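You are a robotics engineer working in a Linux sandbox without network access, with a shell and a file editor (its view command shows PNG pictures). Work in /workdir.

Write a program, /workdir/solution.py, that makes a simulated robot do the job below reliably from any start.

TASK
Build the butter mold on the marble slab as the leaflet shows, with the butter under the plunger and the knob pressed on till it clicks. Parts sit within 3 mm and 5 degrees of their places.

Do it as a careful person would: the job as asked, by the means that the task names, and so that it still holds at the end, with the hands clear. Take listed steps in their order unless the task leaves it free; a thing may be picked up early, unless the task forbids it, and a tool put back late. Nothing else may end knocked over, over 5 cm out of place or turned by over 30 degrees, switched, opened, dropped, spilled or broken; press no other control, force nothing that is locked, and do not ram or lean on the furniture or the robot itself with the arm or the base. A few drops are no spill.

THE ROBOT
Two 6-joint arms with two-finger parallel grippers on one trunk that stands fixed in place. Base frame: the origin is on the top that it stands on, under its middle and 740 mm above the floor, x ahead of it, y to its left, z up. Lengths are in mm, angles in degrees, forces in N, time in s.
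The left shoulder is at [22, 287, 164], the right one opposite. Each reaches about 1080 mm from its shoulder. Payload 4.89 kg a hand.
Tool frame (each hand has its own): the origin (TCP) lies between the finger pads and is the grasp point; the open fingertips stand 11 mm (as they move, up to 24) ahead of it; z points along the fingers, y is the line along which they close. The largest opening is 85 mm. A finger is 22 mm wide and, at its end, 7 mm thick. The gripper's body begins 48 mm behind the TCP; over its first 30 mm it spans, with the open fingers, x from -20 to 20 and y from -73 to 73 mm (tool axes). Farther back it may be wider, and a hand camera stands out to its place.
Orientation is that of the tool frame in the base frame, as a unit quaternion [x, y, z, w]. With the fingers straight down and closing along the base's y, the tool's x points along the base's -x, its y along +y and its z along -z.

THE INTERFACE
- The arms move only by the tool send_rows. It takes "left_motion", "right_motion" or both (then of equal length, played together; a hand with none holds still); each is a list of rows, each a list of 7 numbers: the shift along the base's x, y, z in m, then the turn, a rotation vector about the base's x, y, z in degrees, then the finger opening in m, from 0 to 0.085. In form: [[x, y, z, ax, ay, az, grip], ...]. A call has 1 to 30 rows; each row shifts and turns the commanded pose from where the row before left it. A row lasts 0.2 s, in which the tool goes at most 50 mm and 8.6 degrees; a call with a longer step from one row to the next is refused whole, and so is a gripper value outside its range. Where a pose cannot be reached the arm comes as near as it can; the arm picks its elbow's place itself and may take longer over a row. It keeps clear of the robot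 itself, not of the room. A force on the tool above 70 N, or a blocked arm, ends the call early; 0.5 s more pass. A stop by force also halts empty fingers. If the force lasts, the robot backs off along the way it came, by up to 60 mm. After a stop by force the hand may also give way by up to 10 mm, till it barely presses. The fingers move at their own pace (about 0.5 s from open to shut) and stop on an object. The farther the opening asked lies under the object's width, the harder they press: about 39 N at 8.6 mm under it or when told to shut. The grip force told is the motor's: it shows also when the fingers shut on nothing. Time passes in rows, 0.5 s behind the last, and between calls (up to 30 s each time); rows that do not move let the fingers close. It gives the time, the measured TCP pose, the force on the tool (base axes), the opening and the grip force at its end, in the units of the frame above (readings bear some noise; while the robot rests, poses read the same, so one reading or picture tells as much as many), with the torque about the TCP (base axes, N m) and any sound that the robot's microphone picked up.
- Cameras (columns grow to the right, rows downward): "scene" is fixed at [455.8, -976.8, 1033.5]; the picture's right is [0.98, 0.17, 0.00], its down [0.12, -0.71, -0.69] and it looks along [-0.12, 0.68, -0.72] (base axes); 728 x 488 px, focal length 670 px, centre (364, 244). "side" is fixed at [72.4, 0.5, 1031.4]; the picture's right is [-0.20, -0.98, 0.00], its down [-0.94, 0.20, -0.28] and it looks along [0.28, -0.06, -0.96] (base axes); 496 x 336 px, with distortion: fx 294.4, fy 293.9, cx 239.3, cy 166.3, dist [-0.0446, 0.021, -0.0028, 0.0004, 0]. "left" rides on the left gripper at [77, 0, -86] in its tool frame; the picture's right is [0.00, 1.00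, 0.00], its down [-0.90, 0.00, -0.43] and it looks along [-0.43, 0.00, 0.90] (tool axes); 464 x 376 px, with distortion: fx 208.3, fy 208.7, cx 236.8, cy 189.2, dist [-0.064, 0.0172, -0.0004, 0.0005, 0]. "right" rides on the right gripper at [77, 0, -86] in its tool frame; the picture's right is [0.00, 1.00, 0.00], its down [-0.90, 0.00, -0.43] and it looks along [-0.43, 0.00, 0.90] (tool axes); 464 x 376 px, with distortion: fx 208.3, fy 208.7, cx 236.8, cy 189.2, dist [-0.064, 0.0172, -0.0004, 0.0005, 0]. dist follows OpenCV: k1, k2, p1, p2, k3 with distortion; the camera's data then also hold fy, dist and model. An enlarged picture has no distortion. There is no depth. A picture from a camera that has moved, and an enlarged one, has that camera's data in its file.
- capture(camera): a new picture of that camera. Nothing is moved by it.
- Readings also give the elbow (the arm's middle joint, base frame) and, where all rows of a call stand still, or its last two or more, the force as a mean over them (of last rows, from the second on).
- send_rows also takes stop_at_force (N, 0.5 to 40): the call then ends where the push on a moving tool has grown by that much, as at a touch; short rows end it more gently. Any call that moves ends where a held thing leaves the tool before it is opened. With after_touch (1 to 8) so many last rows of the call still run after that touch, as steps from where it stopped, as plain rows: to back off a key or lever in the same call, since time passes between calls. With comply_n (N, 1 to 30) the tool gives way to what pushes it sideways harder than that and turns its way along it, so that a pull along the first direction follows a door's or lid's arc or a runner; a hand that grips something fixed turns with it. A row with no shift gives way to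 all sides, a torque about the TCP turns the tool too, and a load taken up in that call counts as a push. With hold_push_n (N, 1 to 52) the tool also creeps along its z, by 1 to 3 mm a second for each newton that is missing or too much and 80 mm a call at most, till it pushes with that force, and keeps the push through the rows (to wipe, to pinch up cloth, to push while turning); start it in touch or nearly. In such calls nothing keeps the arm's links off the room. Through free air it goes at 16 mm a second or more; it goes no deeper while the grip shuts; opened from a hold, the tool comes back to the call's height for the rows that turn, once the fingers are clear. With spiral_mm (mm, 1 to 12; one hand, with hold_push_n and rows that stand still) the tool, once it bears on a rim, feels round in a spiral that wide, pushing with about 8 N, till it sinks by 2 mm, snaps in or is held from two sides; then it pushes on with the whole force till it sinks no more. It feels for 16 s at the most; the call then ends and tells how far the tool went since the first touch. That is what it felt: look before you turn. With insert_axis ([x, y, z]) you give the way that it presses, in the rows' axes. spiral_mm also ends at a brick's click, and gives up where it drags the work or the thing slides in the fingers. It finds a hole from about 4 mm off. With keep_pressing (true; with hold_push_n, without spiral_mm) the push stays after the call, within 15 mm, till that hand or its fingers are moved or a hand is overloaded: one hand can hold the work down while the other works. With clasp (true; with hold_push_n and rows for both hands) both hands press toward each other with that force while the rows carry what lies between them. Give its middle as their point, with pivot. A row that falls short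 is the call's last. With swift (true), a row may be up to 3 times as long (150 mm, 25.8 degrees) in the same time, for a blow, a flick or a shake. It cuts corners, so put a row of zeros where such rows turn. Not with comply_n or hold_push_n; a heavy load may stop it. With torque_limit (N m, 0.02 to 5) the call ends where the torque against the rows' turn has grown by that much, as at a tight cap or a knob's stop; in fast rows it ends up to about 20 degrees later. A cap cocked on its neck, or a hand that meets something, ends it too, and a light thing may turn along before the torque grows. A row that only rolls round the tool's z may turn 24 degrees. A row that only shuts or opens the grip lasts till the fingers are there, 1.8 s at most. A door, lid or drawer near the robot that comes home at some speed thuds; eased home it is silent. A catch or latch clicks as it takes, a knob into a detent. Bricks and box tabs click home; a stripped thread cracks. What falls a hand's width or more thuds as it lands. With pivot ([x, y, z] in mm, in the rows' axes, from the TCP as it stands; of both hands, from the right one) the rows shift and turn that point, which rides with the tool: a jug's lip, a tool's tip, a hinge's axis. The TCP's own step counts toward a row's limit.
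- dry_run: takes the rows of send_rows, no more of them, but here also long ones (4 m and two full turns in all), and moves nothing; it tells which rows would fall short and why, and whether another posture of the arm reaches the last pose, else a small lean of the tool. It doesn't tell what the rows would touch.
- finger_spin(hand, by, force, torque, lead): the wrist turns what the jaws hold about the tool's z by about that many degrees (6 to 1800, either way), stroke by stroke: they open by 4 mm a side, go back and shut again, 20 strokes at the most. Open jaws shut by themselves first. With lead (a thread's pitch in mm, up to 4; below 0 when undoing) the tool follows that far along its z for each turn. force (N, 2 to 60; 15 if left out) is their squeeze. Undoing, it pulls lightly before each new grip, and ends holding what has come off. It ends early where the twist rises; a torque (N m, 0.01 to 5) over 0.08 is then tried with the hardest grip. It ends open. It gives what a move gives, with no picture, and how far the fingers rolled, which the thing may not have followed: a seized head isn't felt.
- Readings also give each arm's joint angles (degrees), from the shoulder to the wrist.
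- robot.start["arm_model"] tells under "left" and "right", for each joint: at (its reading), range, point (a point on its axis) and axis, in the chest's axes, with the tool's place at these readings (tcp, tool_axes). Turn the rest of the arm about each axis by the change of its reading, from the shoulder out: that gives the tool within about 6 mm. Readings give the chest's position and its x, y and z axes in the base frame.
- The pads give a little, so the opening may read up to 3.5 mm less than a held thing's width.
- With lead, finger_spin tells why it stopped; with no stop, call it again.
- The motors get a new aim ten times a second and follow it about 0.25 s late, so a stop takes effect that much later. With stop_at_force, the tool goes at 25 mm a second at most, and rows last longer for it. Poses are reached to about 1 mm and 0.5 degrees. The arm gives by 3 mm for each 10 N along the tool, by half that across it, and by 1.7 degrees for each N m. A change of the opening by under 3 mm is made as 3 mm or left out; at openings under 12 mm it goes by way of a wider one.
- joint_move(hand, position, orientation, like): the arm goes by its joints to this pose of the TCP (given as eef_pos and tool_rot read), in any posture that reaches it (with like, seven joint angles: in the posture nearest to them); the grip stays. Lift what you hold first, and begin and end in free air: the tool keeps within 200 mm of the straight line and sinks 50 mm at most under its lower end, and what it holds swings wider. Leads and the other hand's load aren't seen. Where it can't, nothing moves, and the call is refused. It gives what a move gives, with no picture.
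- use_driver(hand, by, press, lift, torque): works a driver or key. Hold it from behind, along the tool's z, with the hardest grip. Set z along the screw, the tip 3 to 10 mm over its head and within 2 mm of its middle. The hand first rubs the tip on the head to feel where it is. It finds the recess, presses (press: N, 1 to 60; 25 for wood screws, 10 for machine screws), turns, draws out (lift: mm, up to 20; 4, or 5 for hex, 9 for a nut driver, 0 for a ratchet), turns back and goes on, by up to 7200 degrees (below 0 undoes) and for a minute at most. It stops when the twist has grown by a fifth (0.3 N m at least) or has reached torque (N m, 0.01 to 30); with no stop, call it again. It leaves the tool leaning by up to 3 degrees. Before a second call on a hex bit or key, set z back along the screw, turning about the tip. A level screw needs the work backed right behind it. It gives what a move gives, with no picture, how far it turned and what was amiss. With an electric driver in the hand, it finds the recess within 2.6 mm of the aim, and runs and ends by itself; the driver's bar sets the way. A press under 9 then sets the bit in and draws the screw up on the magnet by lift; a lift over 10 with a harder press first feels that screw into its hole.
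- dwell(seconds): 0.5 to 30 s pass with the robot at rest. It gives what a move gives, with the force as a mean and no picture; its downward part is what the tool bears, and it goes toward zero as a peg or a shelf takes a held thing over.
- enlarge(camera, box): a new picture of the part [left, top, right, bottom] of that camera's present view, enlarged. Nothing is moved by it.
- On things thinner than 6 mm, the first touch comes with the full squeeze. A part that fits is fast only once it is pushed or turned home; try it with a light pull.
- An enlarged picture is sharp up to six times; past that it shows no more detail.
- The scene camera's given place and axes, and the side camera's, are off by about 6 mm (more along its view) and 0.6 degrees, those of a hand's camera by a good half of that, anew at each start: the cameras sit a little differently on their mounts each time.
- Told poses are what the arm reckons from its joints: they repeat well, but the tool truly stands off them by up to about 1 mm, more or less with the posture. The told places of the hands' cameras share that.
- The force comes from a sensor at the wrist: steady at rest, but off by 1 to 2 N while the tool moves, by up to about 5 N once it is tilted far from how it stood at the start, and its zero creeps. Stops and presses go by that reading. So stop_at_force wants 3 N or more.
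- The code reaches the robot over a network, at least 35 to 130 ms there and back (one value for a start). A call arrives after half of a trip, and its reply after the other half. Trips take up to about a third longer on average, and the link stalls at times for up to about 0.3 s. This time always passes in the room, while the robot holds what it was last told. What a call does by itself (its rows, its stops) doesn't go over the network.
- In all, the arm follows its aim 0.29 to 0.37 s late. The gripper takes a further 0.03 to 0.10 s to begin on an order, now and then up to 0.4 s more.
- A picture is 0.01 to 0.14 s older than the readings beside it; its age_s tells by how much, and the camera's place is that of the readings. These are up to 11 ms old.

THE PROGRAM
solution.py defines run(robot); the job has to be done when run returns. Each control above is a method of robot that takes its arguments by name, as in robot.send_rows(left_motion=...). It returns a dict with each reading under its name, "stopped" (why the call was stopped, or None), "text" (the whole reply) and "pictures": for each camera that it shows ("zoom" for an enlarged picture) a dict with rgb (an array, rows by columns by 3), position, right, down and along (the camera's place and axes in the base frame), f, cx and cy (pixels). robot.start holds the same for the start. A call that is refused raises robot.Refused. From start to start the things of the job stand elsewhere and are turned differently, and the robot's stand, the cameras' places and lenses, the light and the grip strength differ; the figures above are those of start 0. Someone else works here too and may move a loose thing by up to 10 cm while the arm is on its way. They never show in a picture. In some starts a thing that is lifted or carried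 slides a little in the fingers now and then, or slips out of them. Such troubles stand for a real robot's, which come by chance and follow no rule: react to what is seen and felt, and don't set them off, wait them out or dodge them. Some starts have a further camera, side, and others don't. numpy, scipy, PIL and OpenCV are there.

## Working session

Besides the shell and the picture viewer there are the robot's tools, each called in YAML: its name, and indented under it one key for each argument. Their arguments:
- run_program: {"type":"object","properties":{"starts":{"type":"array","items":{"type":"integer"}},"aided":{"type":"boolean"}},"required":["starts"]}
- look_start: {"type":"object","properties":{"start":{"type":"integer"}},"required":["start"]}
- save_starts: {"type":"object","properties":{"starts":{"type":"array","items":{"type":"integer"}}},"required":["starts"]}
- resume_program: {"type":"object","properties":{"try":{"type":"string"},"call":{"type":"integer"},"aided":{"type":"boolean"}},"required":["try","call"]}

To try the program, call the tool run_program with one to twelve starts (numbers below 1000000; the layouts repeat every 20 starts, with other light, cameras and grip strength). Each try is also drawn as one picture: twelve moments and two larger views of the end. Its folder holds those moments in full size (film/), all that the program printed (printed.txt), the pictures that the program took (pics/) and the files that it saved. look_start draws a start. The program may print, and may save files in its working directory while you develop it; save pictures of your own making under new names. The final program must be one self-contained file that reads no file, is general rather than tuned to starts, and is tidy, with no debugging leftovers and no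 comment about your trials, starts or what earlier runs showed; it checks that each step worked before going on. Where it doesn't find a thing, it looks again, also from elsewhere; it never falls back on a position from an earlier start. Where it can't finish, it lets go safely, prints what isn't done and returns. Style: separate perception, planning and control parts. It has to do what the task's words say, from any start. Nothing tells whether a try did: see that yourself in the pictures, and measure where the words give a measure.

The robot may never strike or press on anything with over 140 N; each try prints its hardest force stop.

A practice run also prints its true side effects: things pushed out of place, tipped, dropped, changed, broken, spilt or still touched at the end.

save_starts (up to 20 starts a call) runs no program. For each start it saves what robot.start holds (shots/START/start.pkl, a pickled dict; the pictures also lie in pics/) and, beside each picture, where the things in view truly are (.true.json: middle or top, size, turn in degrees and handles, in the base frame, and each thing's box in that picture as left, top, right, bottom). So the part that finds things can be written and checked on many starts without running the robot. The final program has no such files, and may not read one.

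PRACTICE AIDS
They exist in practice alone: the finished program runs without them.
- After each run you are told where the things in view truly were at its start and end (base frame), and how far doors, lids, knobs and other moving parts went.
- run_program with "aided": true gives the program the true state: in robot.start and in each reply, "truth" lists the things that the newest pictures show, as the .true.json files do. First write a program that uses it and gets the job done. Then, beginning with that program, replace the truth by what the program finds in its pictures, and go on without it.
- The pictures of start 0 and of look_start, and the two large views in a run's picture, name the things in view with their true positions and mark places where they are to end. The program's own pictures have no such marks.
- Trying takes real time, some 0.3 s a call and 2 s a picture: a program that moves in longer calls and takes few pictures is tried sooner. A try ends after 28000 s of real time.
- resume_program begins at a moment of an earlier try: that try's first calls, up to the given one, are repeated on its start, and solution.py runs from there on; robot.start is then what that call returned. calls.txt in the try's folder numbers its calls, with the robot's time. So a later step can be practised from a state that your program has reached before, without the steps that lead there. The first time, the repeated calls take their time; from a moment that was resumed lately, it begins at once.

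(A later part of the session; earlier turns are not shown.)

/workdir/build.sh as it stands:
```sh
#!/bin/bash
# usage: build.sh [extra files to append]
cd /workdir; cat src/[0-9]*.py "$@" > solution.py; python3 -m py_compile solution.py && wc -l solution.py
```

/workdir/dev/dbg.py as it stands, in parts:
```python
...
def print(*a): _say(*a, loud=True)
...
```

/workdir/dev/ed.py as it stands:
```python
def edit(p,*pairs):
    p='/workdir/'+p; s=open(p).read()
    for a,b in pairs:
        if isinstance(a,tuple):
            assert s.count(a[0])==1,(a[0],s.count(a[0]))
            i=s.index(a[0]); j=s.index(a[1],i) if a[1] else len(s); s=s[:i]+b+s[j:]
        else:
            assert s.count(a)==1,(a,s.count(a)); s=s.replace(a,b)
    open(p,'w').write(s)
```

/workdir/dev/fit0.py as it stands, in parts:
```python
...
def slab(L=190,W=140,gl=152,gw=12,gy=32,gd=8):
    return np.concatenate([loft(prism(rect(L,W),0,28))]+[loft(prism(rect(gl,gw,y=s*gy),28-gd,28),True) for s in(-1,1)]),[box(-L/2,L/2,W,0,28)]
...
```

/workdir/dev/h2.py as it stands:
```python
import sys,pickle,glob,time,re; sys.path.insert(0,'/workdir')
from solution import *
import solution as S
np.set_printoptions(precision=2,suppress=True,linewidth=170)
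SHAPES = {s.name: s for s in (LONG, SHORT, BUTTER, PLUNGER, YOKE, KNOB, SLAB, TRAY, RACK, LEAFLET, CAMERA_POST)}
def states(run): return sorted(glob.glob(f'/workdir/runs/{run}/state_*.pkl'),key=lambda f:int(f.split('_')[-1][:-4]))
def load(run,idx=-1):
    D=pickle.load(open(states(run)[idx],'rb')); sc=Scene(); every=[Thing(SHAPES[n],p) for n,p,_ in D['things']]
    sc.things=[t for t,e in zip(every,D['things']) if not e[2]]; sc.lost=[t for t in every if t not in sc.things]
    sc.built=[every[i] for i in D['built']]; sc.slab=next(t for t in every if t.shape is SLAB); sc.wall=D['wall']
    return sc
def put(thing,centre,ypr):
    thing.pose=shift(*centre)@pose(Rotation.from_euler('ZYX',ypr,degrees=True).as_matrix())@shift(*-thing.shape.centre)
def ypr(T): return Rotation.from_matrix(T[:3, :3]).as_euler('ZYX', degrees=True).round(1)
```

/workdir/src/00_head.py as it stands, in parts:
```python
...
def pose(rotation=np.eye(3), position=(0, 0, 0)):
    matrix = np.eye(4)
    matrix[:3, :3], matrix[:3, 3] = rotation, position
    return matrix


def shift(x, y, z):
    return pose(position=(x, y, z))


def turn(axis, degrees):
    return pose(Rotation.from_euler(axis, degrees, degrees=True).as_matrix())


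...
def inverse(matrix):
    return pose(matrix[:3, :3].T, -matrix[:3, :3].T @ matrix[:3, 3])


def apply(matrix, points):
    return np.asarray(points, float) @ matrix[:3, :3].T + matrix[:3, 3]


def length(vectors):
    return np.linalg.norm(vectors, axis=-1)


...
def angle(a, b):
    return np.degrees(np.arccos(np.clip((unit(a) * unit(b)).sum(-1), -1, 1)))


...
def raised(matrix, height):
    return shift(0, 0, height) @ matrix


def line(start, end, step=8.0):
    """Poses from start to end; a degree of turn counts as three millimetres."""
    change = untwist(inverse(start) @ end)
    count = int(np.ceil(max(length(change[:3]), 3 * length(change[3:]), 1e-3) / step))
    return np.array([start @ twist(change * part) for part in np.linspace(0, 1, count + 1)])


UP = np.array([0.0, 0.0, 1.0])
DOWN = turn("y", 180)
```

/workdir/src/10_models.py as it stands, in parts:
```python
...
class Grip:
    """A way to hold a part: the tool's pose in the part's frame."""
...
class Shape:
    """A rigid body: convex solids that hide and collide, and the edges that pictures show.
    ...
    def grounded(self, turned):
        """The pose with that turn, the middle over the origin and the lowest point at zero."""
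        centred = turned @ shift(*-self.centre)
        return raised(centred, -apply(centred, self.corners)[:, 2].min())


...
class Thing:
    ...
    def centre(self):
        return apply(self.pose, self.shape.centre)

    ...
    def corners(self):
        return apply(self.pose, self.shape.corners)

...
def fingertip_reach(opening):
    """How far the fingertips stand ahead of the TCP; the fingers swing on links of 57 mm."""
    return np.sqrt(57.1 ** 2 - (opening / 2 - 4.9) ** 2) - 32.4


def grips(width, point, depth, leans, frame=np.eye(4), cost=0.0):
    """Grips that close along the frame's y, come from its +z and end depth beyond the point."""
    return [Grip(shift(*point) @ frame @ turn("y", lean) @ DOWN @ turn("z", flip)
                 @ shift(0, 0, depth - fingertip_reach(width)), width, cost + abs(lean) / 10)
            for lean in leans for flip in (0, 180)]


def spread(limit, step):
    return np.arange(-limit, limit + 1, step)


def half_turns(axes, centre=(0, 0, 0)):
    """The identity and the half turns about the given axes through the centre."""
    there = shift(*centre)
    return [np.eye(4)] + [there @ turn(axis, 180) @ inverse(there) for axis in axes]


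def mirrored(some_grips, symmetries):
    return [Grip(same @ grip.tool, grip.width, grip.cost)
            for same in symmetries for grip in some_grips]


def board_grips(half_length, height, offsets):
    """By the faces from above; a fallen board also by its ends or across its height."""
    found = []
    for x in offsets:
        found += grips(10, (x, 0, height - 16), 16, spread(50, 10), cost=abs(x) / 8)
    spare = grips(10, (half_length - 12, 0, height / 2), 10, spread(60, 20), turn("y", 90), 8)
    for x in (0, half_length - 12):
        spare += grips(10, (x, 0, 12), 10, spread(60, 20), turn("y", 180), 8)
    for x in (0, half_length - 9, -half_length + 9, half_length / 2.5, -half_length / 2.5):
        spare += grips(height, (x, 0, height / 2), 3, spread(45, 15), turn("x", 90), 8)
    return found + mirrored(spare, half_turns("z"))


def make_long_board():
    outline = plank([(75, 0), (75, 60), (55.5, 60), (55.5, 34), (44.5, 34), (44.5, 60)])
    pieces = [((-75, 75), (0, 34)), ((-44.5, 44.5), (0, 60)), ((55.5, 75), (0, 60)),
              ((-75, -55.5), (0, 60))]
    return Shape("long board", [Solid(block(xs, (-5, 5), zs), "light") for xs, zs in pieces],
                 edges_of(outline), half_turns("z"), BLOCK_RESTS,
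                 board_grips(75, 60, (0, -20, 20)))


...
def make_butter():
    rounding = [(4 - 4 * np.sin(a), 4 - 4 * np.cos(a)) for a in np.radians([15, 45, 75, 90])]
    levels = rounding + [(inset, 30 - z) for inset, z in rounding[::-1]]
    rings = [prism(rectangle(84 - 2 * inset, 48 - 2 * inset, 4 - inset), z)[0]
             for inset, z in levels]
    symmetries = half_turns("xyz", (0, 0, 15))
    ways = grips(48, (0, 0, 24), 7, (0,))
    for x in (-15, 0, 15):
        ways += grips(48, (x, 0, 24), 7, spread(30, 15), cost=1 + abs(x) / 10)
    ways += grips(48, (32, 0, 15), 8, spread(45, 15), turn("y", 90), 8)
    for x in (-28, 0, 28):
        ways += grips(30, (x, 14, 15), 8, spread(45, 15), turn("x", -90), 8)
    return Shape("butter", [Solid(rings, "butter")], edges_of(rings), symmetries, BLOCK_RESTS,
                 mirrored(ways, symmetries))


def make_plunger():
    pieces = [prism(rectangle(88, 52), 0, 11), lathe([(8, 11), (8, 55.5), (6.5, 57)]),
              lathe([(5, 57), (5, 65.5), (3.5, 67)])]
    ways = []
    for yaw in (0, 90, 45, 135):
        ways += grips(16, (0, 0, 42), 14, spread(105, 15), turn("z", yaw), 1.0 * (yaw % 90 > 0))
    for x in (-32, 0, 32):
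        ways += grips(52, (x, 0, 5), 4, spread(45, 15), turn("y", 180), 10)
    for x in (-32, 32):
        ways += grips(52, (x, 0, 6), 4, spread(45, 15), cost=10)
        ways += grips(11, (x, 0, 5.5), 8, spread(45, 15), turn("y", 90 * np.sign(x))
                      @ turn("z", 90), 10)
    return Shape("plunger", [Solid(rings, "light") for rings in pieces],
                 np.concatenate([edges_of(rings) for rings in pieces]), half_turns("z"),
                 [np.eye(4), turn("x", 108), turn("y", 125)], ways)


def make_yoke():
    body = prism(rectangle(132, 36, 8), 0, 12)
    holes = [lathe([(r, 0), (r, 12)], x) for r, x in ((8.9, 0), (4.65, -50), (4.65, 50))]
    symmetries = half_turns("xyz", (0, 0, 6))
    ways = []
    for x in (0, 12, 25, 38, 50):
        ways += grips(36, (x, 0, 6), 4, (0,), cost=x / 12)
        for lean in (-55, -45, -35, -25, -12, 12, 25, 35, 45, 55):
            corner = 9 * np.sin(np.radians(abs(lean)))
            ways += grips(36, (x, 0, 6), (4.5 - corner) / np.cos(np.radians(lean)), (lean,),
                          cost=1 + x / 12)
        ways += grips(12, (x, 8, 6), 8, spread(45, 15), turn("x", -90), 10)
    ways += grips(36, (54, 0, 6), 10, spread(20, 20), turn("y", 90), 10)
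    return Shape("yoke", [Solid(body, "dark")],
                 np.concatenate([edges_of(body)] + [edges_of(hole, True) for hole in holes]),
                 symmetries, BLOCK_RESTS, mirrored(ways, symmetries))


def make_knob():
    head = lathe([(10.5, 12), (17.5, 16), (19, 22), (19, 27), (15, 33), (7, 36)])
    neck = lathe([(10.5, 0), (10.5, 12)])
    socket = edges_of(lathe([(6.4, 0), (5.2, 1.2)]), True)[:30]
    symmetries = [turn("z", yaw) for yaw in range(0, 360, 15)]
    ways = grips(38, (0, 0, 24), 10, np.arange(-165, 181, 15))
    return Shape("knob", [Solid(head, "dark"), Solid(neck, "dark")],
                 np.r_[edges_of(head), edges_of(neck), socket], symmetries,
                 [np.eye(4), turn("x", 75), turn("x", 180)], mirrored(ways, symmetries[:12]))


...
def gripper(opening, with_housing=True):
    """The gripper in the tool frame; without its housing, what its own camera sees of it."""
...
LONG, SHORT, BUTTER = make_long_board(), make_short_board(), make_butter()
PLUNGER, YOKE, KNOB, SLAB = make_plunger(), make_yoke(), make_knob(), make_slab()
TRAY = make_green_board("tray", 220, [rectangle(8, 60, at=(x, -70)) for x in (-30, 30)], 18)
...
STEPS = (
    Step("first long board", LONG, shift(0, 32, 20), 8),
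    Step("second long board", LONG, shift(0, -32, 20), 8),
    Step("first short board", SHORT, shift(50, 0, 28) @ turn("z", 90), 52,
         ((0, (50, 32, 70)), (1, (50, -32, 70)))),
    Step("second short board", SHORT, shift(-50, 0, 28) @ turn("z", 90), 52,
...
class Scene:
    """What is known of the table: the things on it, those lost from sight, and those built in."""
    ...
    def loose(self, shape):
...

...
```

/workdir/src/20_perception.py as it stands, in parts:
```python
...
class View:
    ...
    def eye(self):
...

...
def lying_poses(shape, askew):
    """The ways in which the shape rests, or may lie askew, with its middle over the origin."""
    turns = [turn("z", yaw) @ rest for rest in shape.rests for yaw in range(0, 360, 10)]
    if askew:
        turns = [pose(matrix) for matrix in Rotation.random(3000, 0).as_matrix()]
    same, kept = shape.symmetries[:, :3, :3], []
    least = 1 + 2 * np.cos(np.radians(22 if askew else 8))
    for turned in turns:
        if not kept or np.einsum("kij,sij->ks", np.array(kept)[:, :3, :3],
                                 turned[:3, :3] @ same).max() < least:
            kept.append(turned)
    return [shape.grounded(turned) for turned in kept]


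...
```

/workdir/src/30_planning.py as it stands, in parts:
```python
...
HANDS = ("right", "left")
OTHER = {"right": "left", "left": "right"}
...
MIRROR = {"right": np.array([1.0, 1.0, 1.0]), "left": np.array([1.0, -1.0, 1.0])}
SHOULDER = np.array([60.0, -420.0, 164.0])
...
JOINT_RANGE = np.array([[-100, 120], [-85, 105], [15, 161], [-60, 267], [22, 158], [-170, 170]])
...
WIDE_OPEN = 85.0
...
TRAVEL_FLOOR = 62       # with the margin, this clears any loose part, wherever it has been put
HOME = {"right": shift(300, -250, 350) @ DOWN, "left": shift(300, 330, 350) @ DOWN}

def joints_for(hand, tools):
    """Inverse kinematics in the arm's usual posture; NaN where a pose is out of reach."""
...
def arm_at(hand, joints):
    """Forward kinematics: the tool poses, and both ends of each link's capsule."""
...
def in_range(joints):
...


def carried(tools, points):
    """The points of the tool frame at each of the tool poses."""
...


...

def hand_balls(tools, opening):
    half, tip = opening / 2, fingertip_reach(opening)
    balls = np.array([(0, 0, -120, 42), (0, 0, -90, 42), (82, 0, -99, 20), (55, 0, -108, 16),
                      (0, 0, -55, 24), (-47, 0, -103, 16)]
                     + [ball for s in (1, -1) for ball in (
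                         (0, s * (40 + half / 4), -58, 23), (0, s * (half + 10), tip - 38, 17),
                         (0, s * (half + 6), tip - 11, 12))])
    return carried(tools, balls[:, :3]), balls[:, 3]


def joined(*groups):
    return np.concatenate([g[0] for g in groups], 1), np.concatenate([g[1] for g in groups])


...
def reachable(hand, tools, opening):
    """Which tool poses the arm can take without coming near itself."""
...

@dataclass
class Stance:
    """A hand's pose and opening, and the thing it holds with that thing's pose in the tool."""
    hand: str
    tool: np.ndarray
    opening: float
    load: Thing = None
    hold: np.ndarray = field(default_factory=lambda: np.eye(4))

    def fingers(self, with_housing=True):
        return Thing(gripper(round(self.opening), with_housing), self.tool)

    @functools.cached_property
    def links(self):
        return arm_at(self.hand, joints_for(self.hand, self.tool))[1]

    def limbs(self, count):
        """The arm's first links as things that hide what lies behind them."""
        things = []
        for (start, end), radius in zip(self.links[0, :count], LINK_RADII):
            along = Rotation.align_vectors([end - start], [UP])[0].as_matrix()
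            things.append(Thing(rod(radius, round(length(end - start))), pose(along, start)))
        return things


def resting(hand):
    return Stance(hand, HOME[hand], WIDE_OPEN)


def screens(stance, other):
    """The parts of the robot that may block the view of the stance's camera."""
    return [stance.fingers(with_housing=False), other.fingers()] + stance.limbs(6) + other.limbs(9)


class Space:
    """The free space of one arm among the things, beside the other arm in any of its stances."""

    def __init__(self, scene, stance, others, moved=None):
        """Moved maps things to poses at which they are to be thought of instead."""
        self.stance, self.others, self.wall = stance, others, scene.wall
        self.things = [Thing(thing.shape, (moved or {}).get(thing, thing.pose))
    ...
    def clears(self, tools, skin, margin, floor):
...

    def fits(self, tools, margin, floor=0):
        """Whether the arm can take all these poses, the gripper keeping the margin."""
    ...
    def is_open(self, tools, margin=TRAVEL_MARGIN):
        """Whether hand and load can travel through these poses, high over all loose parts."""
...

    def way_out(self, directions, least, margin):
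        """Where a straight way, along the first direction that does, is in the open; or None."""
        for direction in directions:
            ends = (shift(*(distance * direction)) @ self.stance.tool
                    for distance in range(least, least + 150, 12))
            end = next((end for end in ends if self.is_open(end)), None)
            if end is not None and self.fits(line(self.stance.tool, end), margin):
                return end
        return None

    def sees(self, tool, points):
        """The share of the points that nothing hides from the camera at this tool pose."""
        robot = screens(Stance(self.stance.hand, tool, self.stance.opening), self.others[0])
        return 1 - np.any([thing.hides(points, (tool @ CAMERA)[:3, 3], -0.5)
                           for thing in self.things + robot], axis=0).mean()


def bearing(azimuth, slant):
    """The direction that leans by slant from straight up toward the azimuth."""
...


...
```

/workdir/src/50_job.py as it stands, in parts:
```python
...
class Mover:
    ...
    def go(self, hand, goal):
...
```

resume_program:
  try: "019_start41"
  call: 60

```text
start 41: the program ran to its end; ended at 82 s after 4 calls; force stops 0; side effects: none; picture: runs/021_start41/film.png
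truly, at the start (base frame, mm): marble slab middle [281.0, 60.0, 14.0], turned -97.0 degrees; long mold board middle [379.0, 349.0, 38.0], turned -84.0 degrees; short mold board middle [326.0, 344.0, 42.0], turned -84.0 degrees; long mold board middle [272.0, 338.0, 38.0], turned -84.0 degrees; short mold board middle [218.0, 333.0, 42.0], turned -84.0 degrees; cold butter block middle [345.0, -165.0, 23.0], turned -179.0 degrees; butter plunger middle [393.0, -273.0, 40.0], turned -7.0 degrees; mold yoke middle [184.0, -288.0, 14.0], turned 160.0 degrees; plunger knob middle [356.0, -89.0, 26.0], turned 151.0 degrees; butter mold leaflet middle [536.0, 93.0, 133.0], turned -90.0 degrees; ball of twine middle [576.0, 610.0, 35.0], turned -160.0 degrees; green rack board middle [299.0, 341.0, 10.0], turned -84.0 degrees; green parts board middle [266.0, -188.0, 9.0], turned -90.0 degrees; notebook middle [531.0, -450.0, 7.0], turned -86.0 degrees
truly, at the end (base frame, mm): marble slab middle [281.0, 60.0, 14.0], turned -97.0 degrees; long mold board middle [379.0, 349.0, 38.0], turned -84.0 degrees; short mold board middle [326.0, 344.0, 42.0], turned -84.0 degrees; long mold board middle [272.0, 338.0, 38.0], turned -84.0 degrees; short mold board middle [218.0, 333.0, 42.0], turned -84.0 degrees; cold butter block middle [345.0, -165.0, 23.0], turned -179.0 degrees; butter plunger middle [393.0, -273.0, 40.0], turned -7.0 degrees; mold yoke middle [184.0, -288.0, 14.0], turned 160.0 degrees; plunger knob middle [356.0, -89.0, 26.0], turned 151.0 degrees; green rack board middle [299.0, 341.0, 10.0], turned -84.0 degrees; green parts board middle [266.0, -188.0, 9.0], turned -90.0 degrees; butter mold leaflet middle [536.0, 93.0, 133.0], turned -90.0 degrees
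90deg crossed row 2 = 140 step -8 [ True] [ True] [[ 21.27 -10.9  134.04 143.08  48.78  28.83]] [[ 21.27 -10.9  134.04 143.08  48.78 118.83]]
every row is in reach
  gaps [(92, 33), (84, 27), (76, 24), (68, 20), (60, 17), (52, 16), (44, 16), (36, 16), (28, 16), (20, 16), (12, 15), (4, 10), (-4, 4), (-12, -3), (-20, -8)]
90deg parallel row 2 = 140 step -8 [ True] [ True] [[ 21.27 -10.9  134.04 143.08  48.78 -61.17]] [[ 21.27 -10.9  134.04 143.08  48.78 118.83]]
every row is in reach
  gaps [(92, 49), (84, 41), (76, 34), (68, 27), (60, 21), (52, 14), (44, 7), (36, 1), (28, -5), (20, -6), (12, -6), (4, -6), (-4, -6), (-12, -6), (-20, -4)]
150deg crossed row 2 = 140 step -8 [False] [False] [[ 10.49   5.57 147.85 187.6   18.23  35.57]] [[ 10.49   5.57 147.85 187.6   18.23 125.57]]
every row is in reach
  gaps [(92, 43), (84, 36), (76, 30), (68, 24), (60, 20), (52, 18), (44, 18), (36, 18), (28, 18), (20, 18), (12, 17), (4, 16), (-4, 11), (-12, 4), (-20, -2)]
150deg parallel row 2 = 140 step -8 [False] [False] [[ 10.49   5.57 147.85 187.6   18.23  35.57]] [[ 10.49   5.57 147.85 187.6   18.23  35.57]]
every row is in reach
  gaps [(92, 37), (84, 29), (76, 21), (68, 14), (60, 6), (52, -1), (44, -6), (36, -6), (28, -6), (20, -5), (12, -5), (4, -6), (-4, -6), (-12, -5), (-20, -8)]
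```

```bash
cd /workdir; cat runs/021_start41/printed.txt | cut -c1-600
```

```text
90deg crossed row 2 = 140 step -8 [ True] [ True] [[ 21.27 -10.9  134.04 143.08  48.78  28.83]] [[ 21.27 -10.9  134.04 143.08  48.78 118.83]]
every row is in reach
  gaps [(92, 33), (84, 27), (76, 24), (68, 20), (60, 17), (52, 16), (44, 16), (36, 16), (28, 16), (20, 16), (12, 15), (4, 10), (-4, 4), (-12, -3), (-20, -8)]
90deg parallel row 2 = 140 step -8 [ True] [ True] [[ 21.27 -10.9  134.04 143.08  48.78 -61.17]] [[ 21.27 -10.9  134.04 143.08  48.78 118.83]]
every row is in reach
  gaps [(92, 49), (84, 41), (76, 34), (68, 27), (60, 21), (52, 14), (44, 7), (36, 1), (28, -5), (20, -6), (12, -6), (4, -6), (-4, -6), (-12, -6), (-20, -4)]
150deg crossed row 2 = 140 step -8 [False] [False] [[ 10.49   5.57 147.85 187.6   18.23  35.57]] [[ 10.49   5.57 147.85 187.6   18.23 125.57]]
every row is in reach
  gaps [(92, 43), (84, 36), (76, 30), (68, 24), (60, 20), (52, 18), (44, 18), (36, 18), (28, 18), (20, 18), (12, 17), (4, 16), (-4, 11), (-12, 4), (-20, -2)]
150deg parallel row 2 = 140 step -8 [False] [False] [[ 10.49   5.57 147.85 187.6   18.23  35.57]] [[ 10.49   5.57 147.85 187.6   18.23  35.57]]
every row is in reach
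  gaps [(92, 37), (84, 29), (76, 21), (68, 14), (60, 6), (52, -1), (44, -6), (36, -6), (28, -6), (20, -5), (12, -5), (4, -6), (-4, -6), (-12, -5), (-20, -8)]
```

```bash
cd /workdir; cp -r src src_v1; export OMP_NUM_THREADS=1; PYTHONPATH=dev python3 - <<'EOF'
from ed import edit
edit('src/10_models.py',
(('def grips(width, point','def spread('),'''def grips(width, point, depth, leans=(0,), frame=np.eye(4), cost=0.0):
    """Grips that close along the frame's y and come from its +z, leaning about y.

    The lower corner of their pads, which are 22 mm wide, lies depth under the point.
    """
    return [Grip(shift(*point) @ frame @ shift(0, 0, 11 * np.sin(np.radians(abs(lean))) - depth)
                 @ turn("y", lean) @ DOWN @ turn("z", flip) @ shift(0, 0, -fingertip_reach(width)),
                 width, cost + abs(lean) / 10)
            for lean in leans for flip in (0, 180)]


'''),
(('def board_grips(','def make_long_board'),'''def board_grips(half_length, height, offsets):
    """By the faces from above; besides, by the faces from other sides or across the height."""
    found = []
    for x in offsets:
        found += grips(10, (x, 0, height), 32, spread(50, 10), cost=abs(x) / 8)
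    spare = grips(10, (half_length, 0, height / 2), 22, spread(60, 20), turn("y", 90), 8)
    for x in (0, half_length - 12):
        spare += grips(10, (x, 0, 0), 22, spread(60, 20), turn("y", 180), 8)
    spare += grips(10, (half_length - 12, 0, height), 22, spread(60, 20), cost=8)
    for x in (0, half_length - 9, -half_length + 9, half_length / 2.5, -half_length / 2.5):
        for depth in (8, 6):
            spare += grips(height, (x, -5, height / 2), depth, spread(60, 15), turn("x", 90), 16 - depth)
    return found + mirrored(spare, half_turns("z"))


'''),
(('    ways = grips(48, (0, 0, 24), 7, (0,))','    return Shape("butter"'),'''    ways = []
    for x in (-15, 0, 15):
        ways += grips(48, (x, 0, 30), 13, spread(45, 15), cost=abs(x) / 8)
    ways += grips(48, (42, 0, 15), 18, spread(45, 15), turn("y", 90), 8)
    for x in (-28, 0, 28):
        ways += grips(30, (x, 24, 15), 18, spread(45, 15), turn("x", -90), 8)
'''),
(('    for yaw in (0, 90, 45, 135):','    return Shape("plunger"'),'''    for yaw, lean in itertools.product((0, 90, 45, 135), spread(105, 15)):
        ways += grips(16, (0, 0, 42), 14, frame=turn("z", yaw) @ turn("y", lean),
                      cost=abs(lean) / 10 + (yaw % 90 > 0))
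    for x in (-32, 0, 32):
        ways += grips(52, (x, 0, 0), 10, spread(45, 15), turn("y", 180), 10)
    for x in (-32, 32):
        ways += grips(52, (x, 0, 11), 9, spread(45, 15), cost=10)
        ways += grips(11, (x, 0, 5.5), 8, spread(45, 15), turn("y", 90 * np.sign(x))
                      @ turn("z", 90), 10)
'''),
(('        ways += grips(36, (x, 0, 6), 4, (0,), cost=x / 12)','    return Shape("yoke"'),'''        for depth in (10, 8):
            ways += grips(36, (x, 0, 12), depth, spread(70, 10), cost=x / 12 + (10 - depth))
        ways += grips(12, (x, 18, 6), 18, spread(45, 15), turn("x", -90), 10)
    ways += grips(36, (66, 0, 6), 22, spread(20, 20), turn("y", 90), 10)
'''),
('''    ways = grips(38, (0, 0, 24), 10, np.arange(-165, 181, 15))
''','''    ways = [grip for lean in range(-165, 181, 15)
            for grip in grips(38, (0, 0, 24), 10, frame=turn("y", lean), cost=abs(lean) / 10)]
'''))
EOF
./build.sh; cd dev; python3 t10.py
```

```text
1918 solution.py
019_start40 6 [('slab', array([317., -57.,  14.])), ('yoke', array([ 208., -354.,   14.])), ('knob', array([ 323., -253.,   24.])), ('rack', array([357., 218.,  10.])), ('tray', array([ 326., -299.,    9.]))]
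   right {'range [5]': 92, 'self': 145, 'range [2 5]': 30, 'range [2]': 186, 'range [1]': 16, 'range [0 1 2 3 4 5]': 80, 'range [0]': 20, 'range [0 2]': 14, 'range [1 2]': 30, 'range [1 2 5]': 4, 'floor': 158, 'access': 13, 'range [2 4]': 4, 'range [1 2 3]': 4}
   left {'range [1 2 3]': 264, 'other arm/things': 262, 'range [5]': 94, 'floor': 126, 'range [2]': 4, 'range [4]': 44, 'range [1 2 3 5]': 2}
019_start41 6 [('slab', array([281.,  60.,  14.])), ('yoke', array([ 184., -288.,   14.])), ('knob', array([356., -87.,  24.])), ('rack', array([300., 342.,  10.])), ('tray', array([ 266., -188.,    9.]))]
   right {'range [5]': 120, 'access': 62, 'self': 139, 'range [2]': 306, 'range [0 2]': 16, 'range [0 1 2 3 4 5]': 70, 'range [3 4]': 4, 'gripper clearance': 2, 'range [2 4]': 14, 'floor': 150, 'range [1 2 3]': 8, 'ok': 1, 'range [2 3]': 4}
   left {'range [1 2 3]': 172, 'floor': 126, 'access': 63, 'other arm/things': 431, 'ok': 2, 'self': 16, 'gripper clearance': 2, 'range [4 5]': 2, 'range [4]': 62, 'range [3]': 12, 'range [1 2 3 4]': 2, 'range [1 2 3 5]': 2, 'range [2]': 4}
019_start43 6 [('slab', array([315.,  25.,  14.])), ('yoke', array([ 205., -284.,   17.])), ('knob', array([ 234., -143.,   24.])), ('rack', array([338., 285.,  10.])), ('tray', array([ 336., -233.,    9.]))]
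   right {'floor': 186, 'access': 33, 'self': 142, 'range [2]': 160, 'range [1]': 12, 'range [0 1 2 3 4 5]': 120, 'range [1 2 3]': 38, 'range [4]': 8, 'gripper clearance': 7, 'range [1 2]': 20, 'range [2 4]': 16, 'placing': 6, 'range [2 3]': 8}
   left {'range [1 2 3]': 116, 'other arm/things': 396, 'floor': 162, 'range [5]': 22, 'self': 26, 'range [2]': 8, 'access': 6, 'range [4 5]': 10, 'range [4]': 10}
019_start47 6 [('slab', array([256.,  18.,  14.])), ('yoke', array([ 138., -242.,    6.])), ('knob', array([ 287., -228.,   24.])), ('rack', array([310., 290.,  10.])), ('tray', array([ 296., -245.,    9.]))]
   right {'range [0 1 2 3 4 5]': 252, 'range [2]': 72, 'access': 10, 'ok': 112, 'floor': 233, 'other arm/things': 20, 'range [5]': 28, 'range [3 4]': 14, 'range [4]': 32, 'self': 65, 'gripper clearance': 38, 'range [1 2]': 12, 'range [2 4]': 2, 'range [0 2 4]': 2, 'range [0 4]': 4}
   left {'range [1 2 3 5]': 16, 'range [1 2 3]': 122, 'floor': 175, 'other arm/things': 386, 'access': 10, 'self': 45, 'range [4]': 80, 'range [3]': 20, 'gripper clearance': 27, 'ok': 1, 'range [2]': 12, 'range [3 5]': 2}
019_start48 6 [('slab', array([270.,  83.,  14.])), ('yoke', array([ 134., -162.,    6.])), ('knob', array([ 271., -172.,   24.])), ('rack', array([297., 331.,  10.])), ('tray', array([ 278., -217.,    9.]))]
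   right {'range [0 1 2 3 4 5]': 172, 'range [2]': 102, 'gripper clearance': 118, 'other arm/things': 118, 'floor': 252, 'range [5]': 16, 'range [3]': 22, 'range [3 4]': 20, 'range [4]': 40, 'range [1 2]': 24, 'self': 10, 'range [1 3]': 2}
   left {'range [5]': 94, 'floor': 194, 'other arm/things': 340, 'gripper clearance': 74, 'self': 34, 'range [4]': 100, 'range [3]': 26, 'range [3 5]': 2, 'range [2]': 4, 'range [1 2 3]': 18, 'range [1 2 3 5]': 8, 'range [2 5]': 2}
```

```bash
cd /workdir/dev; export OMP_NUM_THREADS=1; cat > t11.py <<'EOF'
from h2 import *
# where on the table can a hand come straight down (any yaw), for several stances of the other arm
sc=Scene()
def cover(hand,other):
    rows=[]
    for x in range(420,59,-40):
        row=''
        for y in range(200,-561,-40):
            sp=Space(sc,Stance(hand,HOME[hand],56),[other])
            n=sum(sp.fits(line(shift(x,y,25)@turn('z',a)@DOWN,shift(x,y,105)@turn('z',a)@DOWN,40),1) for a in range(0,360,60))
            row+=' .123456'[n+1] if n else '.'
        rows.append('%4d '%x+row)
    return rows
cols=[cover('right',resting('left')),cover('left',resting('right'))]
for j in ([20,-15,70,100,90,0],[0,-30,80,100,90,0],[-20,-30,90,150,90,0],[-60,0,90,180,90,0]):
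    T=arm_at('right',j)[0][0]; print(j,T[:3,3],angle(T[:3,2],-UP))
    cols.append(cover('left',Stance('right',T,85)))
print('y from 200 to -560 step 40')
for r in zip(*cols): print(' | '.join(r))
print(joints_for('right',HOME['right']),joints_for('left',HOME['left']))
EOF
python3 t11.py
```

```text
[20, -15, 70, 100, 90, 0] [ 439.79 -139.17  698.95] 45.00000000000001
[0, -30, 80, 100, 90, 0] [ 397.45 -286.    705.08] 50.0
[-20, -30, 90, 150, 90, 0] [ 452.56 -420.28  828.06] 90.0
[-60, 0, 90, 180, 90, 0] [ 493.05 -902.06  689.  ] 90.0
y from 200 to -560 step 40
 420 66666666666555666666 |  420 66666666666......... |  420 6666666666655555.... |  420 6666666666655555.... |  420 6666666666655555.... |  420 6666666666655555....
 380 56666666666555666666 |  380 666666666........... |  380 6666666666555555.... |  380 6666666666555555.... |  380 6666666666555555.... |  380 6666666666555445....
 340 .5666666666555666665 |  340 66666666............ |  340 6666666665555555.... |  340 6666666665555555.... |  340 6666666665555555.... |  340 6666666665542.......
 300 .5556666666655....55 |  300 66666665............ |  300 66666665555555555... |  300 66666665555555555... |  300 66666665555444555... |  300 66666665554.........
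 260 .55556666666........ |  260 66666655............ |  260 666666555555555..... |  260 666666555555555..... |  260 66666655542......... |  260 6666665554..........
 220 .3455566666......... |  220 666665555........... |  220 6666655555555....... |  220 6666655555431....... |  220 6666655541.......... |  220 6666655554..........
 180 ..455556666......... |  180 66665555542......... |  180 6666555555432....... |  180 6666555542.......... |  180 666655554........... |  180 6666555555..........
 140 ...2112356.......... |  140 .65321123........... |  140 .6532112441......... |  140 .65321123........... |  140 .6532112............ |  140 .653211245..........
 100 ........45.......... |  100 .54................. |  100 .54................. |  100 .54................. |  100 .54................. |  100 .54.......5.........
  60 ........25.......... |   60 .52................. |   60 .52................. |   60 .52................. |   60 .52................. |   60 .52.................
[[  8.21 -31.87 112.02  80.15  90.     8.21]] [[-10.96 -38.09 114.29  76.2   90.   -10.96]]
```

```bash
cd /workdir; export OMP_NUM_THREADS=1; PYTHONPATH=dev python3 - <<'EOF'
from ed import edit
edit('src/30_planning.py',
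(('def hand_balls(','def joined('),'''def hand_balls(tools, opening):
    """Balls that fill the gripper: their centres and radii."""
    half, tip = opening / 2, fingertip_reach(opening)
    balls = np.array([(0, 0, -120, 42), (0, 0, -90, 42), (82, 0, -99, 20), (55, 0, -108, 16),
                      (0, 0, -55, 24), (-47, 0, -103, 16)]
                     + [ball for s in (1, -1) for ball in (
                         (0, s * (40 + half / 4), -58, 23), (0, s * (half + 10), tip - 38, 17),
                         (0, s * (half + 6), tip - 11, 12))])
    return carried(tools, balls[:, :3]), balls[:, 3]


'''),
('''def resting(hand):
    return Stance(hand, HOME[hand], WIDE_OPEN)
''','''def resting(hand):
    return Stance(hand, HOME[hand], WIDE_OPEN)


def reared(hand):
    """The arm drawn up high, which lets the other one work close to its base."""
    return Stance(hand, arm_at(hand, REARED_JOINTS)[0][0], WIDE_OPEN)
'''),
('''HOME = {"right"''','''REARED_JOINTS = np.array([25, -18, 72, 100, 90, 0])
HOME = {"right"'''),
(('    def way_out(','    def sees('),'''    def way_out(self, directions, least, margin):
        """Where a straight way, along the first direction that does, is in the open; or None."""
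        stance = self.stance
        for direction in directions:
            ends = np.array([shift(*(distance * direction)) @ stance.tool
                             for distance in range(least, least + 150, 12)])
            ends = ends[reachable(stance.hand, ends, stance.opening)]
            end = next(filter(self.is_open, ends), None)
            if end is None or not self.fits(line(stance.tool, end), margin):
                continue
            if stance.load is None or direction is UP or self.clears(
                    line(stance.tool, end)[1:], apply(stance.hold, stance.load.shape.skin), 0, 0):
                return end
        return None

'''),
(('@dataclass\nclass Access:',None),'''@dataclass
class Access:
    """How a hand comes at a part, to take it or to leave it, while the other hand stands by.

    With the fingers at the opening, it moves straight between outside and the tool pose;
    with the part in its fingers, straight between the tool pose and above.
    """
    tool: np.ndarray
    opening: float
    other: Stance
    outside: np.ndarray
    above: np.ndarray = None


def slants_from_base(stance):
    """Directions that lead up and away from the arm's own base."""
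    x, y, _ = stance.tool[:3, 3] - SHOULDER * MIRROR[stance.hand]
    return [bearing(np.degrees(np.arctan2(y, x)) + off, slant)
            for slant in (35, 60) for off in (0, 50, -50)]


def approach(scene, stance, other, margin):
    """How the open fingers get round the load at the stance, or away from it; or None."""
    place = {stance.load: stance.tool @ stance.hold}
    for play in (20, 13, 8):
        opening = min(stance.opening + play, WIDE_OPEN)
        space = Space(scene, Stance(stance.hand, stance.tool, opening), [other], place)
        if space.fits(stance.tool, margin):
            outside = space.way_out([-stance.tool[:3, 2], UP, *slants_from_base(stance)], 45, margin)
            if outside is not None:
                return Access(stance.tool, opening, other, outside)
    return None


def access(scene, stance, other, directions, rise, margin):
    """The approach at the stance, and the load's way out along one of the directions; or None."""
    way = approach(scene, stance, other, margin)
    above = way and Space(scene, stance, [other]).way_out(directions, rise, margin)
    return None if above is None else replace(way, above=above)


def strain(hand, tools):
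    """A cost for each tool pose: it grows with the lean and near the ends of the joints' ranges."""
    joints, lean = joints_for(hand, tools), angle(tools[:, :3, 2], -UP)
    reserve = np.minimum(joints - JOINT_RANGE[:, 0], JOINT_RANGE[:, 1] - joints).min(1)
    cost = lean / 30 + (20 - reserve).clip(min=0) / 6 + abs(joints[:, 5]) / 300
    usable = in_range(joints) & (lean < 100)
    usable[usable] = reachable(hand, tools[usable], 40)
    return np.where(usable, cost, np.inf)


def cheapest(costs, count=None):
    """The indices of the finite costs, in rising order."""
    return np.argsort(costs)[:np.isfinite(costs).sum()][:count]


@dataclass
class Goal:
    """The poses of which a part is to get one, on a straight way down from entry above it.

    The fingers stay above the brim; where they have to, they let the part fall the rest.
    """
    poses: np.ndarray
    entry: float
    brim: float = 0.0

    def release(self, target, stance):
        """The stance in which the hand lets its load go."""
        tool = target @ inverse(stance.hold)
        lowest = apply(tool, gripper(round(stance.opening)).corners)[:, 2].min()
        return replace(stance, tool=raised(tool, max(0, self.brim - lowest)))

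    def strains(self, hand, grip_tools):
        """For each grip, the least strain with which the hand could place the part."""
        tools = (self.poses @ grip_tools[:, None]).reshape(-1, 4, 4)
        return strain(hand, tools).reshape(len(grip_tools), -1).min(1)


def seating(scene, step):
    seat = scene.seat(step)
    brim = seat[2, 3] + step.entry + 2 if step.shape is BUTTER else 0
    return Goal(seat @ step.shape.symmetries, step.entry, brim)


def free_spots(scene, part):
    """The roomiest spots on the table and the tray that lie apart and near the slab."""
    spots = [(x, y, 0) for x in range(160, 480, 20) for y in range(-380, 400, 20)]
    for tray in scene.loose(TRAY):
        spots += list(apply(tray.pose, [(x, y, 8) for x in (-40, 0, 40) for y in (10, 40)]))
    spots = np.array(spots, float)
    room = np.min([thing.distance(spots + 2 * UP, 150) for thing in scene.things
                   if thing is not part and thing.shape is not TRAY], axis=0)
    for tray in scene.loose(TRAY):
        room = np.where(spots[:, 2] < 4, np.minimum(room, tray.distance(spots, 150)), room)
    chosen = []
    for index in np.argsort(length(spots - scene.slab.centre) / 8 - room.clip(max=110)):
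        if room[index] > 35 and all(length(spots[index] - spot) > 70 for spot in chosen):
            chosen.append(spots[index])
    return chosen[:7]


def parking(scene, part, rest):
    """The goal of laying the part down on a free spot, in that way of resting."""
    shape, others = part.shape, [thing for thing in scene.things if thing is not part]
    lying = [shift(*spot) @ turn("z", yaw) @ shape.grounded(rest)
             for spot in free_spots(scene, part) for yaw in range(0, 360, 30)]
    clear = [place for place in lying if all(
        thing.distance(apply(raised(place, 9), shape.skin), 9).min() > 8 for thing in others)]
    return Goal((np.reshape(clear, (-1, 1, 4, 4)) @ shape.symmetries).reshape(-1, 4, 4), 5)


def plan_placing(scene, stance, goal):
    """For the part in the hand: the cheapest of the goal's poses and its access; or None."""
    for index in cheapest(strain(stance.hand, goal.poses @ inverse(stance.hold)), 12):
        target = goal.poses[index]
        way = access(scene, goal.release(target, stance), resting(OTHER[stance.hand]), [UP],
                     round(goal.entry) + 20, 0.8)
        if way:
            return target, way
    return None


def holding(hand, part, grip):
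    return Stance(hand, part.pose @ grip.tool, grip.width, part, inverse(grip.tool))


@functools.lru_cache(maxsize=None)
def fists_on(shape):
    """For each of the shape's grips, the centres of the open gripper's balls."""
    return np.concatenate([hand_balls(grip.tool[None], grip.width + 10)[0] for grip in shape.grips])


def plan_meeting(scene, giver, taker):
    """Where in the air the hands can both hold the part: the approach of each; or None."""
    middle = shift(*-giver.load.shape.centre)
    places = np.concatenate([shift(*spot) @ ALL_TURNS @ middle for spot in MEETING_SPOTS])
    costs = sum(strain(stance.hand, places @ inverse(stance.hold)) for stance in (giver, taker))
    for index in cheapest(costs, 25):
        one, two = (replace(stance, tool=places[index] @ inverse(stance.hold))
                    for stance in (giver, taker))
        taking = approach(scene, two, one, 3)
        giving = taking and approach(scene, one, two, 3)
        if giving and all(Space(scene, stance, [resting(OTHER[stance.hand])]).is_open(stance.tool)
                          for stance in (one, two)):
            return giving, taking
    return None


def plan_handover(scene, giver, goal, twice=True):
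    """How the other hand takes the part, to place it or to hand it back with a better grip.

    Gives the taker's stance and the approaches of both hands, or None.
    """
    part, hand = giver.load, OTHER[giver.hand]
    centres, radii = hand_balls(inverse(giver.hold)[None], giver.opening + 10)
    gaps = (length(fists_on(part.shape)[:, :, None] - centres) - radii - radii[:, None]).min((1, 2))
    free = [grip for grip, gap in zip(part.shape.grips, gaps) if gap > 0]
    if not free:
        return None
    costs = np.array([grip.cost for grip in free]) + (10 - gaps[gaps > 0]).clip(min=0) / 3
    placing = costs + goal.strains(hand, np.array([grip.tool for grip in free]))
    options = [(free[index], plan_placing) for index in cheapest(placing, 40)]
    if twice:
        options += [(free[index], functools.partial(plan_handover, twice=False))
                    for index in cheapest(costs)[::5][:30]]
    for grip, onward in options:
        taker = holding(hand, part, grip)
        meeting = onward(scene, taker, goal) and plan_meeting(scene, giver, taker)
        if meeting:
            return (taker, *meeting)
    return None


def pickings(scene, parts, surcharge):
    """The stances in which a hand can take one of the parts, with their accesses, cheapest first."""
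    stances, costs = [], []
    for hand, part in itertools.product(HANDS, parts):
        tools = np.array([grip.tool for grip in part.shape.grips])
        stances += [holding(hand, part, grip) for grip in part.shape.grips]
        costs += list(strain(hand, part.pose @ tools) + [grip.cost for grip in part.shape.grips]
                      + length(part.centre - HOME[hand][:3, 3]) / 200 + surcharge(hand, tools))
    stances = [stances[index] for index in cheapest(np.array(costs))]
    stances = [stance for stance in stances if stance.fingers().corners[:, 2].min() > 0]
    for margin, stand_by, stance in itertools.product((1.5, 0.5), (resting, reared), stances):
        way = access(scene, stance, stand_by(OTHER[stance.hand]), [UP, *slants_from_base(stance)],
                     30, margin)
        if way:
            yield stance, way


def plan_pick(scene, parts, goal):
    """A stance and its access for taking one of the parts to the goal, directly if possible."""
    for surcharge, onward, count in ((goal.strains, plan_placing, 40),
                                     (lambda *_: 0, plan_handover, 6)):
        for stance, way in itertools.islice(pickings(scene, parts, surcharge), count):
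            if onward(scene, stance, goal):
                return stance, way
    return None


def plan_press(scene, point):
    """The hand and the upright tool pose with which shut fingertips stand on the point."""
    tools = np.array([shift(*point) @ turn("z", yaw) @ DOWN @ shift(0, 0, -fingertip_reach(0))
                      for yaw in range(0, 360, 15)])
    costs = {(hand, index): cost for hand in HANDS
             for index, cost in enumerate(strain(hand, tools)) if np.isfinite(cost)}
    for hand, index in sorted(costs, key=costs.get):
        space = Space(scene, Stance(hand, tools[index], 0), [resting(OTHER[hand])])
        above = space.way_out([UP], 20, -3)
        if above is not None:
            return hand, tools[index], above
    return None
'''),
('''REARED_JOINTS =''','''MEETING_SPOTS = ((330, 0, 260), (270, 0, 230), (380, 0, 340))
REARED_JOINTS ='''))
edit('src/00_head.py',('''DOWN = turn("y", 180)
''','''DOWN = turn("y", 180)
ALL_TURNS = np.array([pose(matrix) for matrix in Rotation.random(3000, 0).as_matrix()])
'''))
edit('src/20_perception.py',('''        turns = [pose(matrix) for matrix in Rotation.random(3000, 0).as_matrix()]
''','''        turns = ALL_TURNS
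'''))
EOF
./build.sh; cat > dev/t12.py <<'EOF'
from h2 import *
def report(sc,part,step):
    goal=seating(sc,step); t=time.time(); r=plan_pick(sc,[part],goal); dt=time.time()-t
    if r is None: return 'NONE %.1fs'%dt
    st,w=r; s='%s lean %d open %d other %s exit %s'%(st.hand,angle(w.tool[:3,2],-UP),w.opening-st.opening,'home' if w.other.tool[2,3]<400 else 'reared',int(angle(w.above[:3,3]-w.tool[:3,3],UP)))
    for _ in range(3):
        p=plan_placing(sc,st,goal)
        if p: s+=' -> seat lean %d'%angle(p[1].tool[:3,2],-UP); break
        st,g,k=plan_handover(sc,st,goal); s+=' -> hand(%s %d/%d)'%(st.hand,angle(g.tool[:3,2],-UP),angle(k.tool[:3,2],-UP))
    return s+' %.1fs'%dt
if __name__=='__main__':
  for run,c,a in (('019_start40',(207.5,-354,13.8),(121.6,4.5,-7.6)),('019_start41',(184,-288,14),(160.5,0,0)),('019_start43',(205,-283.6,16.6),(147.5,4.1,-17.7)),('019_start47',(137.8,-241.6,5.8),(71.5,0,0)),('019_start48',(134,-162,6),(96,0,0))):
    sc=load(run); y=sc.loose(YOKE)[0]; put(y,c,a); print(run,report(sc,y,STEPS[6]))
  sc=load('019_start45'); b=sc.loose(SHORT)[0]; put(b,(369.4,200.8,5),(0,0,90)); print(len(sc.built),report(sc,b,STEPS[len(sc.built)]))
  for n in (40,44,46,48):
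    sc=load('019_start%d'%n,3); print(n,len(sc.built),report(sc,sc.loose(SHORT)[0],STEPS[3]))
EOF
cd dev; python3 t12.py
```

```text
2007 solution.py
019_start40 right lean 65 open 20 other home exit 34 -> seat lean 69 1.2s
019_start41 right lean 39 open 20 other home exit 34 -> seat lean 39 1.9s
019_start43 right lean 48 open 20 other home exit 34 -> seat lean 49 1.9s
019_start47 right lean 9 open 20 other home exit 34 -> seat lean 10 0.4s
019_start48 left lean 30 open 8 other reared exit 0 -> seat lean 30 22.6s
3 NONE 37.1s
40 3 left lean 8 open 20 other home exit 0 -> seat lean 9 2.9s
44 3 left lean 19 open 20 other home exit 0 -> seat lean 20 0.2s
46 3 left lean 20 open 20 other home exit 0 -> seat lean 19 0.2s
48 3 left lean 29 open 20 other home exit 0 -> seat lean 29 0.5s
```

```bash
cd /workdir/dev; export OMP_NUM_THREADS=1; cat > t13.py <<'EOF'
from h2 import *
sc=load('019_start45'); b=sc.loose(SHORT)[0]; put(b,(369.4,200.8,5),(0,0,90)); goal=seating(sc,STEPS[3])
print([ (str(t),t.centre.round(),ypr(t.pose)[0]) for t in sc.things])
t=time.time()
for st,w in itertools.islice(pickings(sc,[b],lambda *_:0),4):
    print(st.hand,angle(w.tool[:3,2],-UP),inverse(st.hold)[:3,3],w.opening,time.time()-t)
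    part, hand = b, OTHER[st.hand]
    centres, radii = hand_balls(inverse(st.hold)[None], st.opening + 10)
    gaps = (length(fists_on(part.shape)[:, :, None] - centres) - radii - radii[:, None]).min((1, 2))
    free = [grip for grip, gap in zip(part.shape.grips, gaps) if gap > 0]; print(len(free),np.isfinite(goal.strains(hand, np.array([grip.tool for grip in free]))).sum(), gaps[:66:2].round())
EOF
python3 t13.py
```

```text
[('camera post', array([-162.,    0.,  450.]), np.float64(0.0)), ('leaflet', array([588.,  60., 134.]), np.float64(0.0)), ('slab', array([325.,  61.,  14.]), np.float64(96.9)), ('long board', array([293.,  57.,  50.]), np.float64(-82.9)), ('long board', array([356.,  65.,  50.]), np.float64(-83.1)), ('short board', array([369., 201.,   5.]), np.float64(0.0)), ('short board', array([319., 111.,  62.]), np.float64(7.5)), ('butter', array([ 427., -168.,   22.]), np.float64(141.0)), ('plunger', array([ 443., -293.,   40.]), np.float64(77.1)), ('yoke', array([ 240., -274.,   13.]), np.float64(106.4)), ('knob', array([ 296., -117.,   23.]), np.float64(-37.2)), ('rack', array([349., 338.,  10.]), np.float64(88.3)), ('tray', array([ 347., -195.,    9.]), np.float64(-90.0))]
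```

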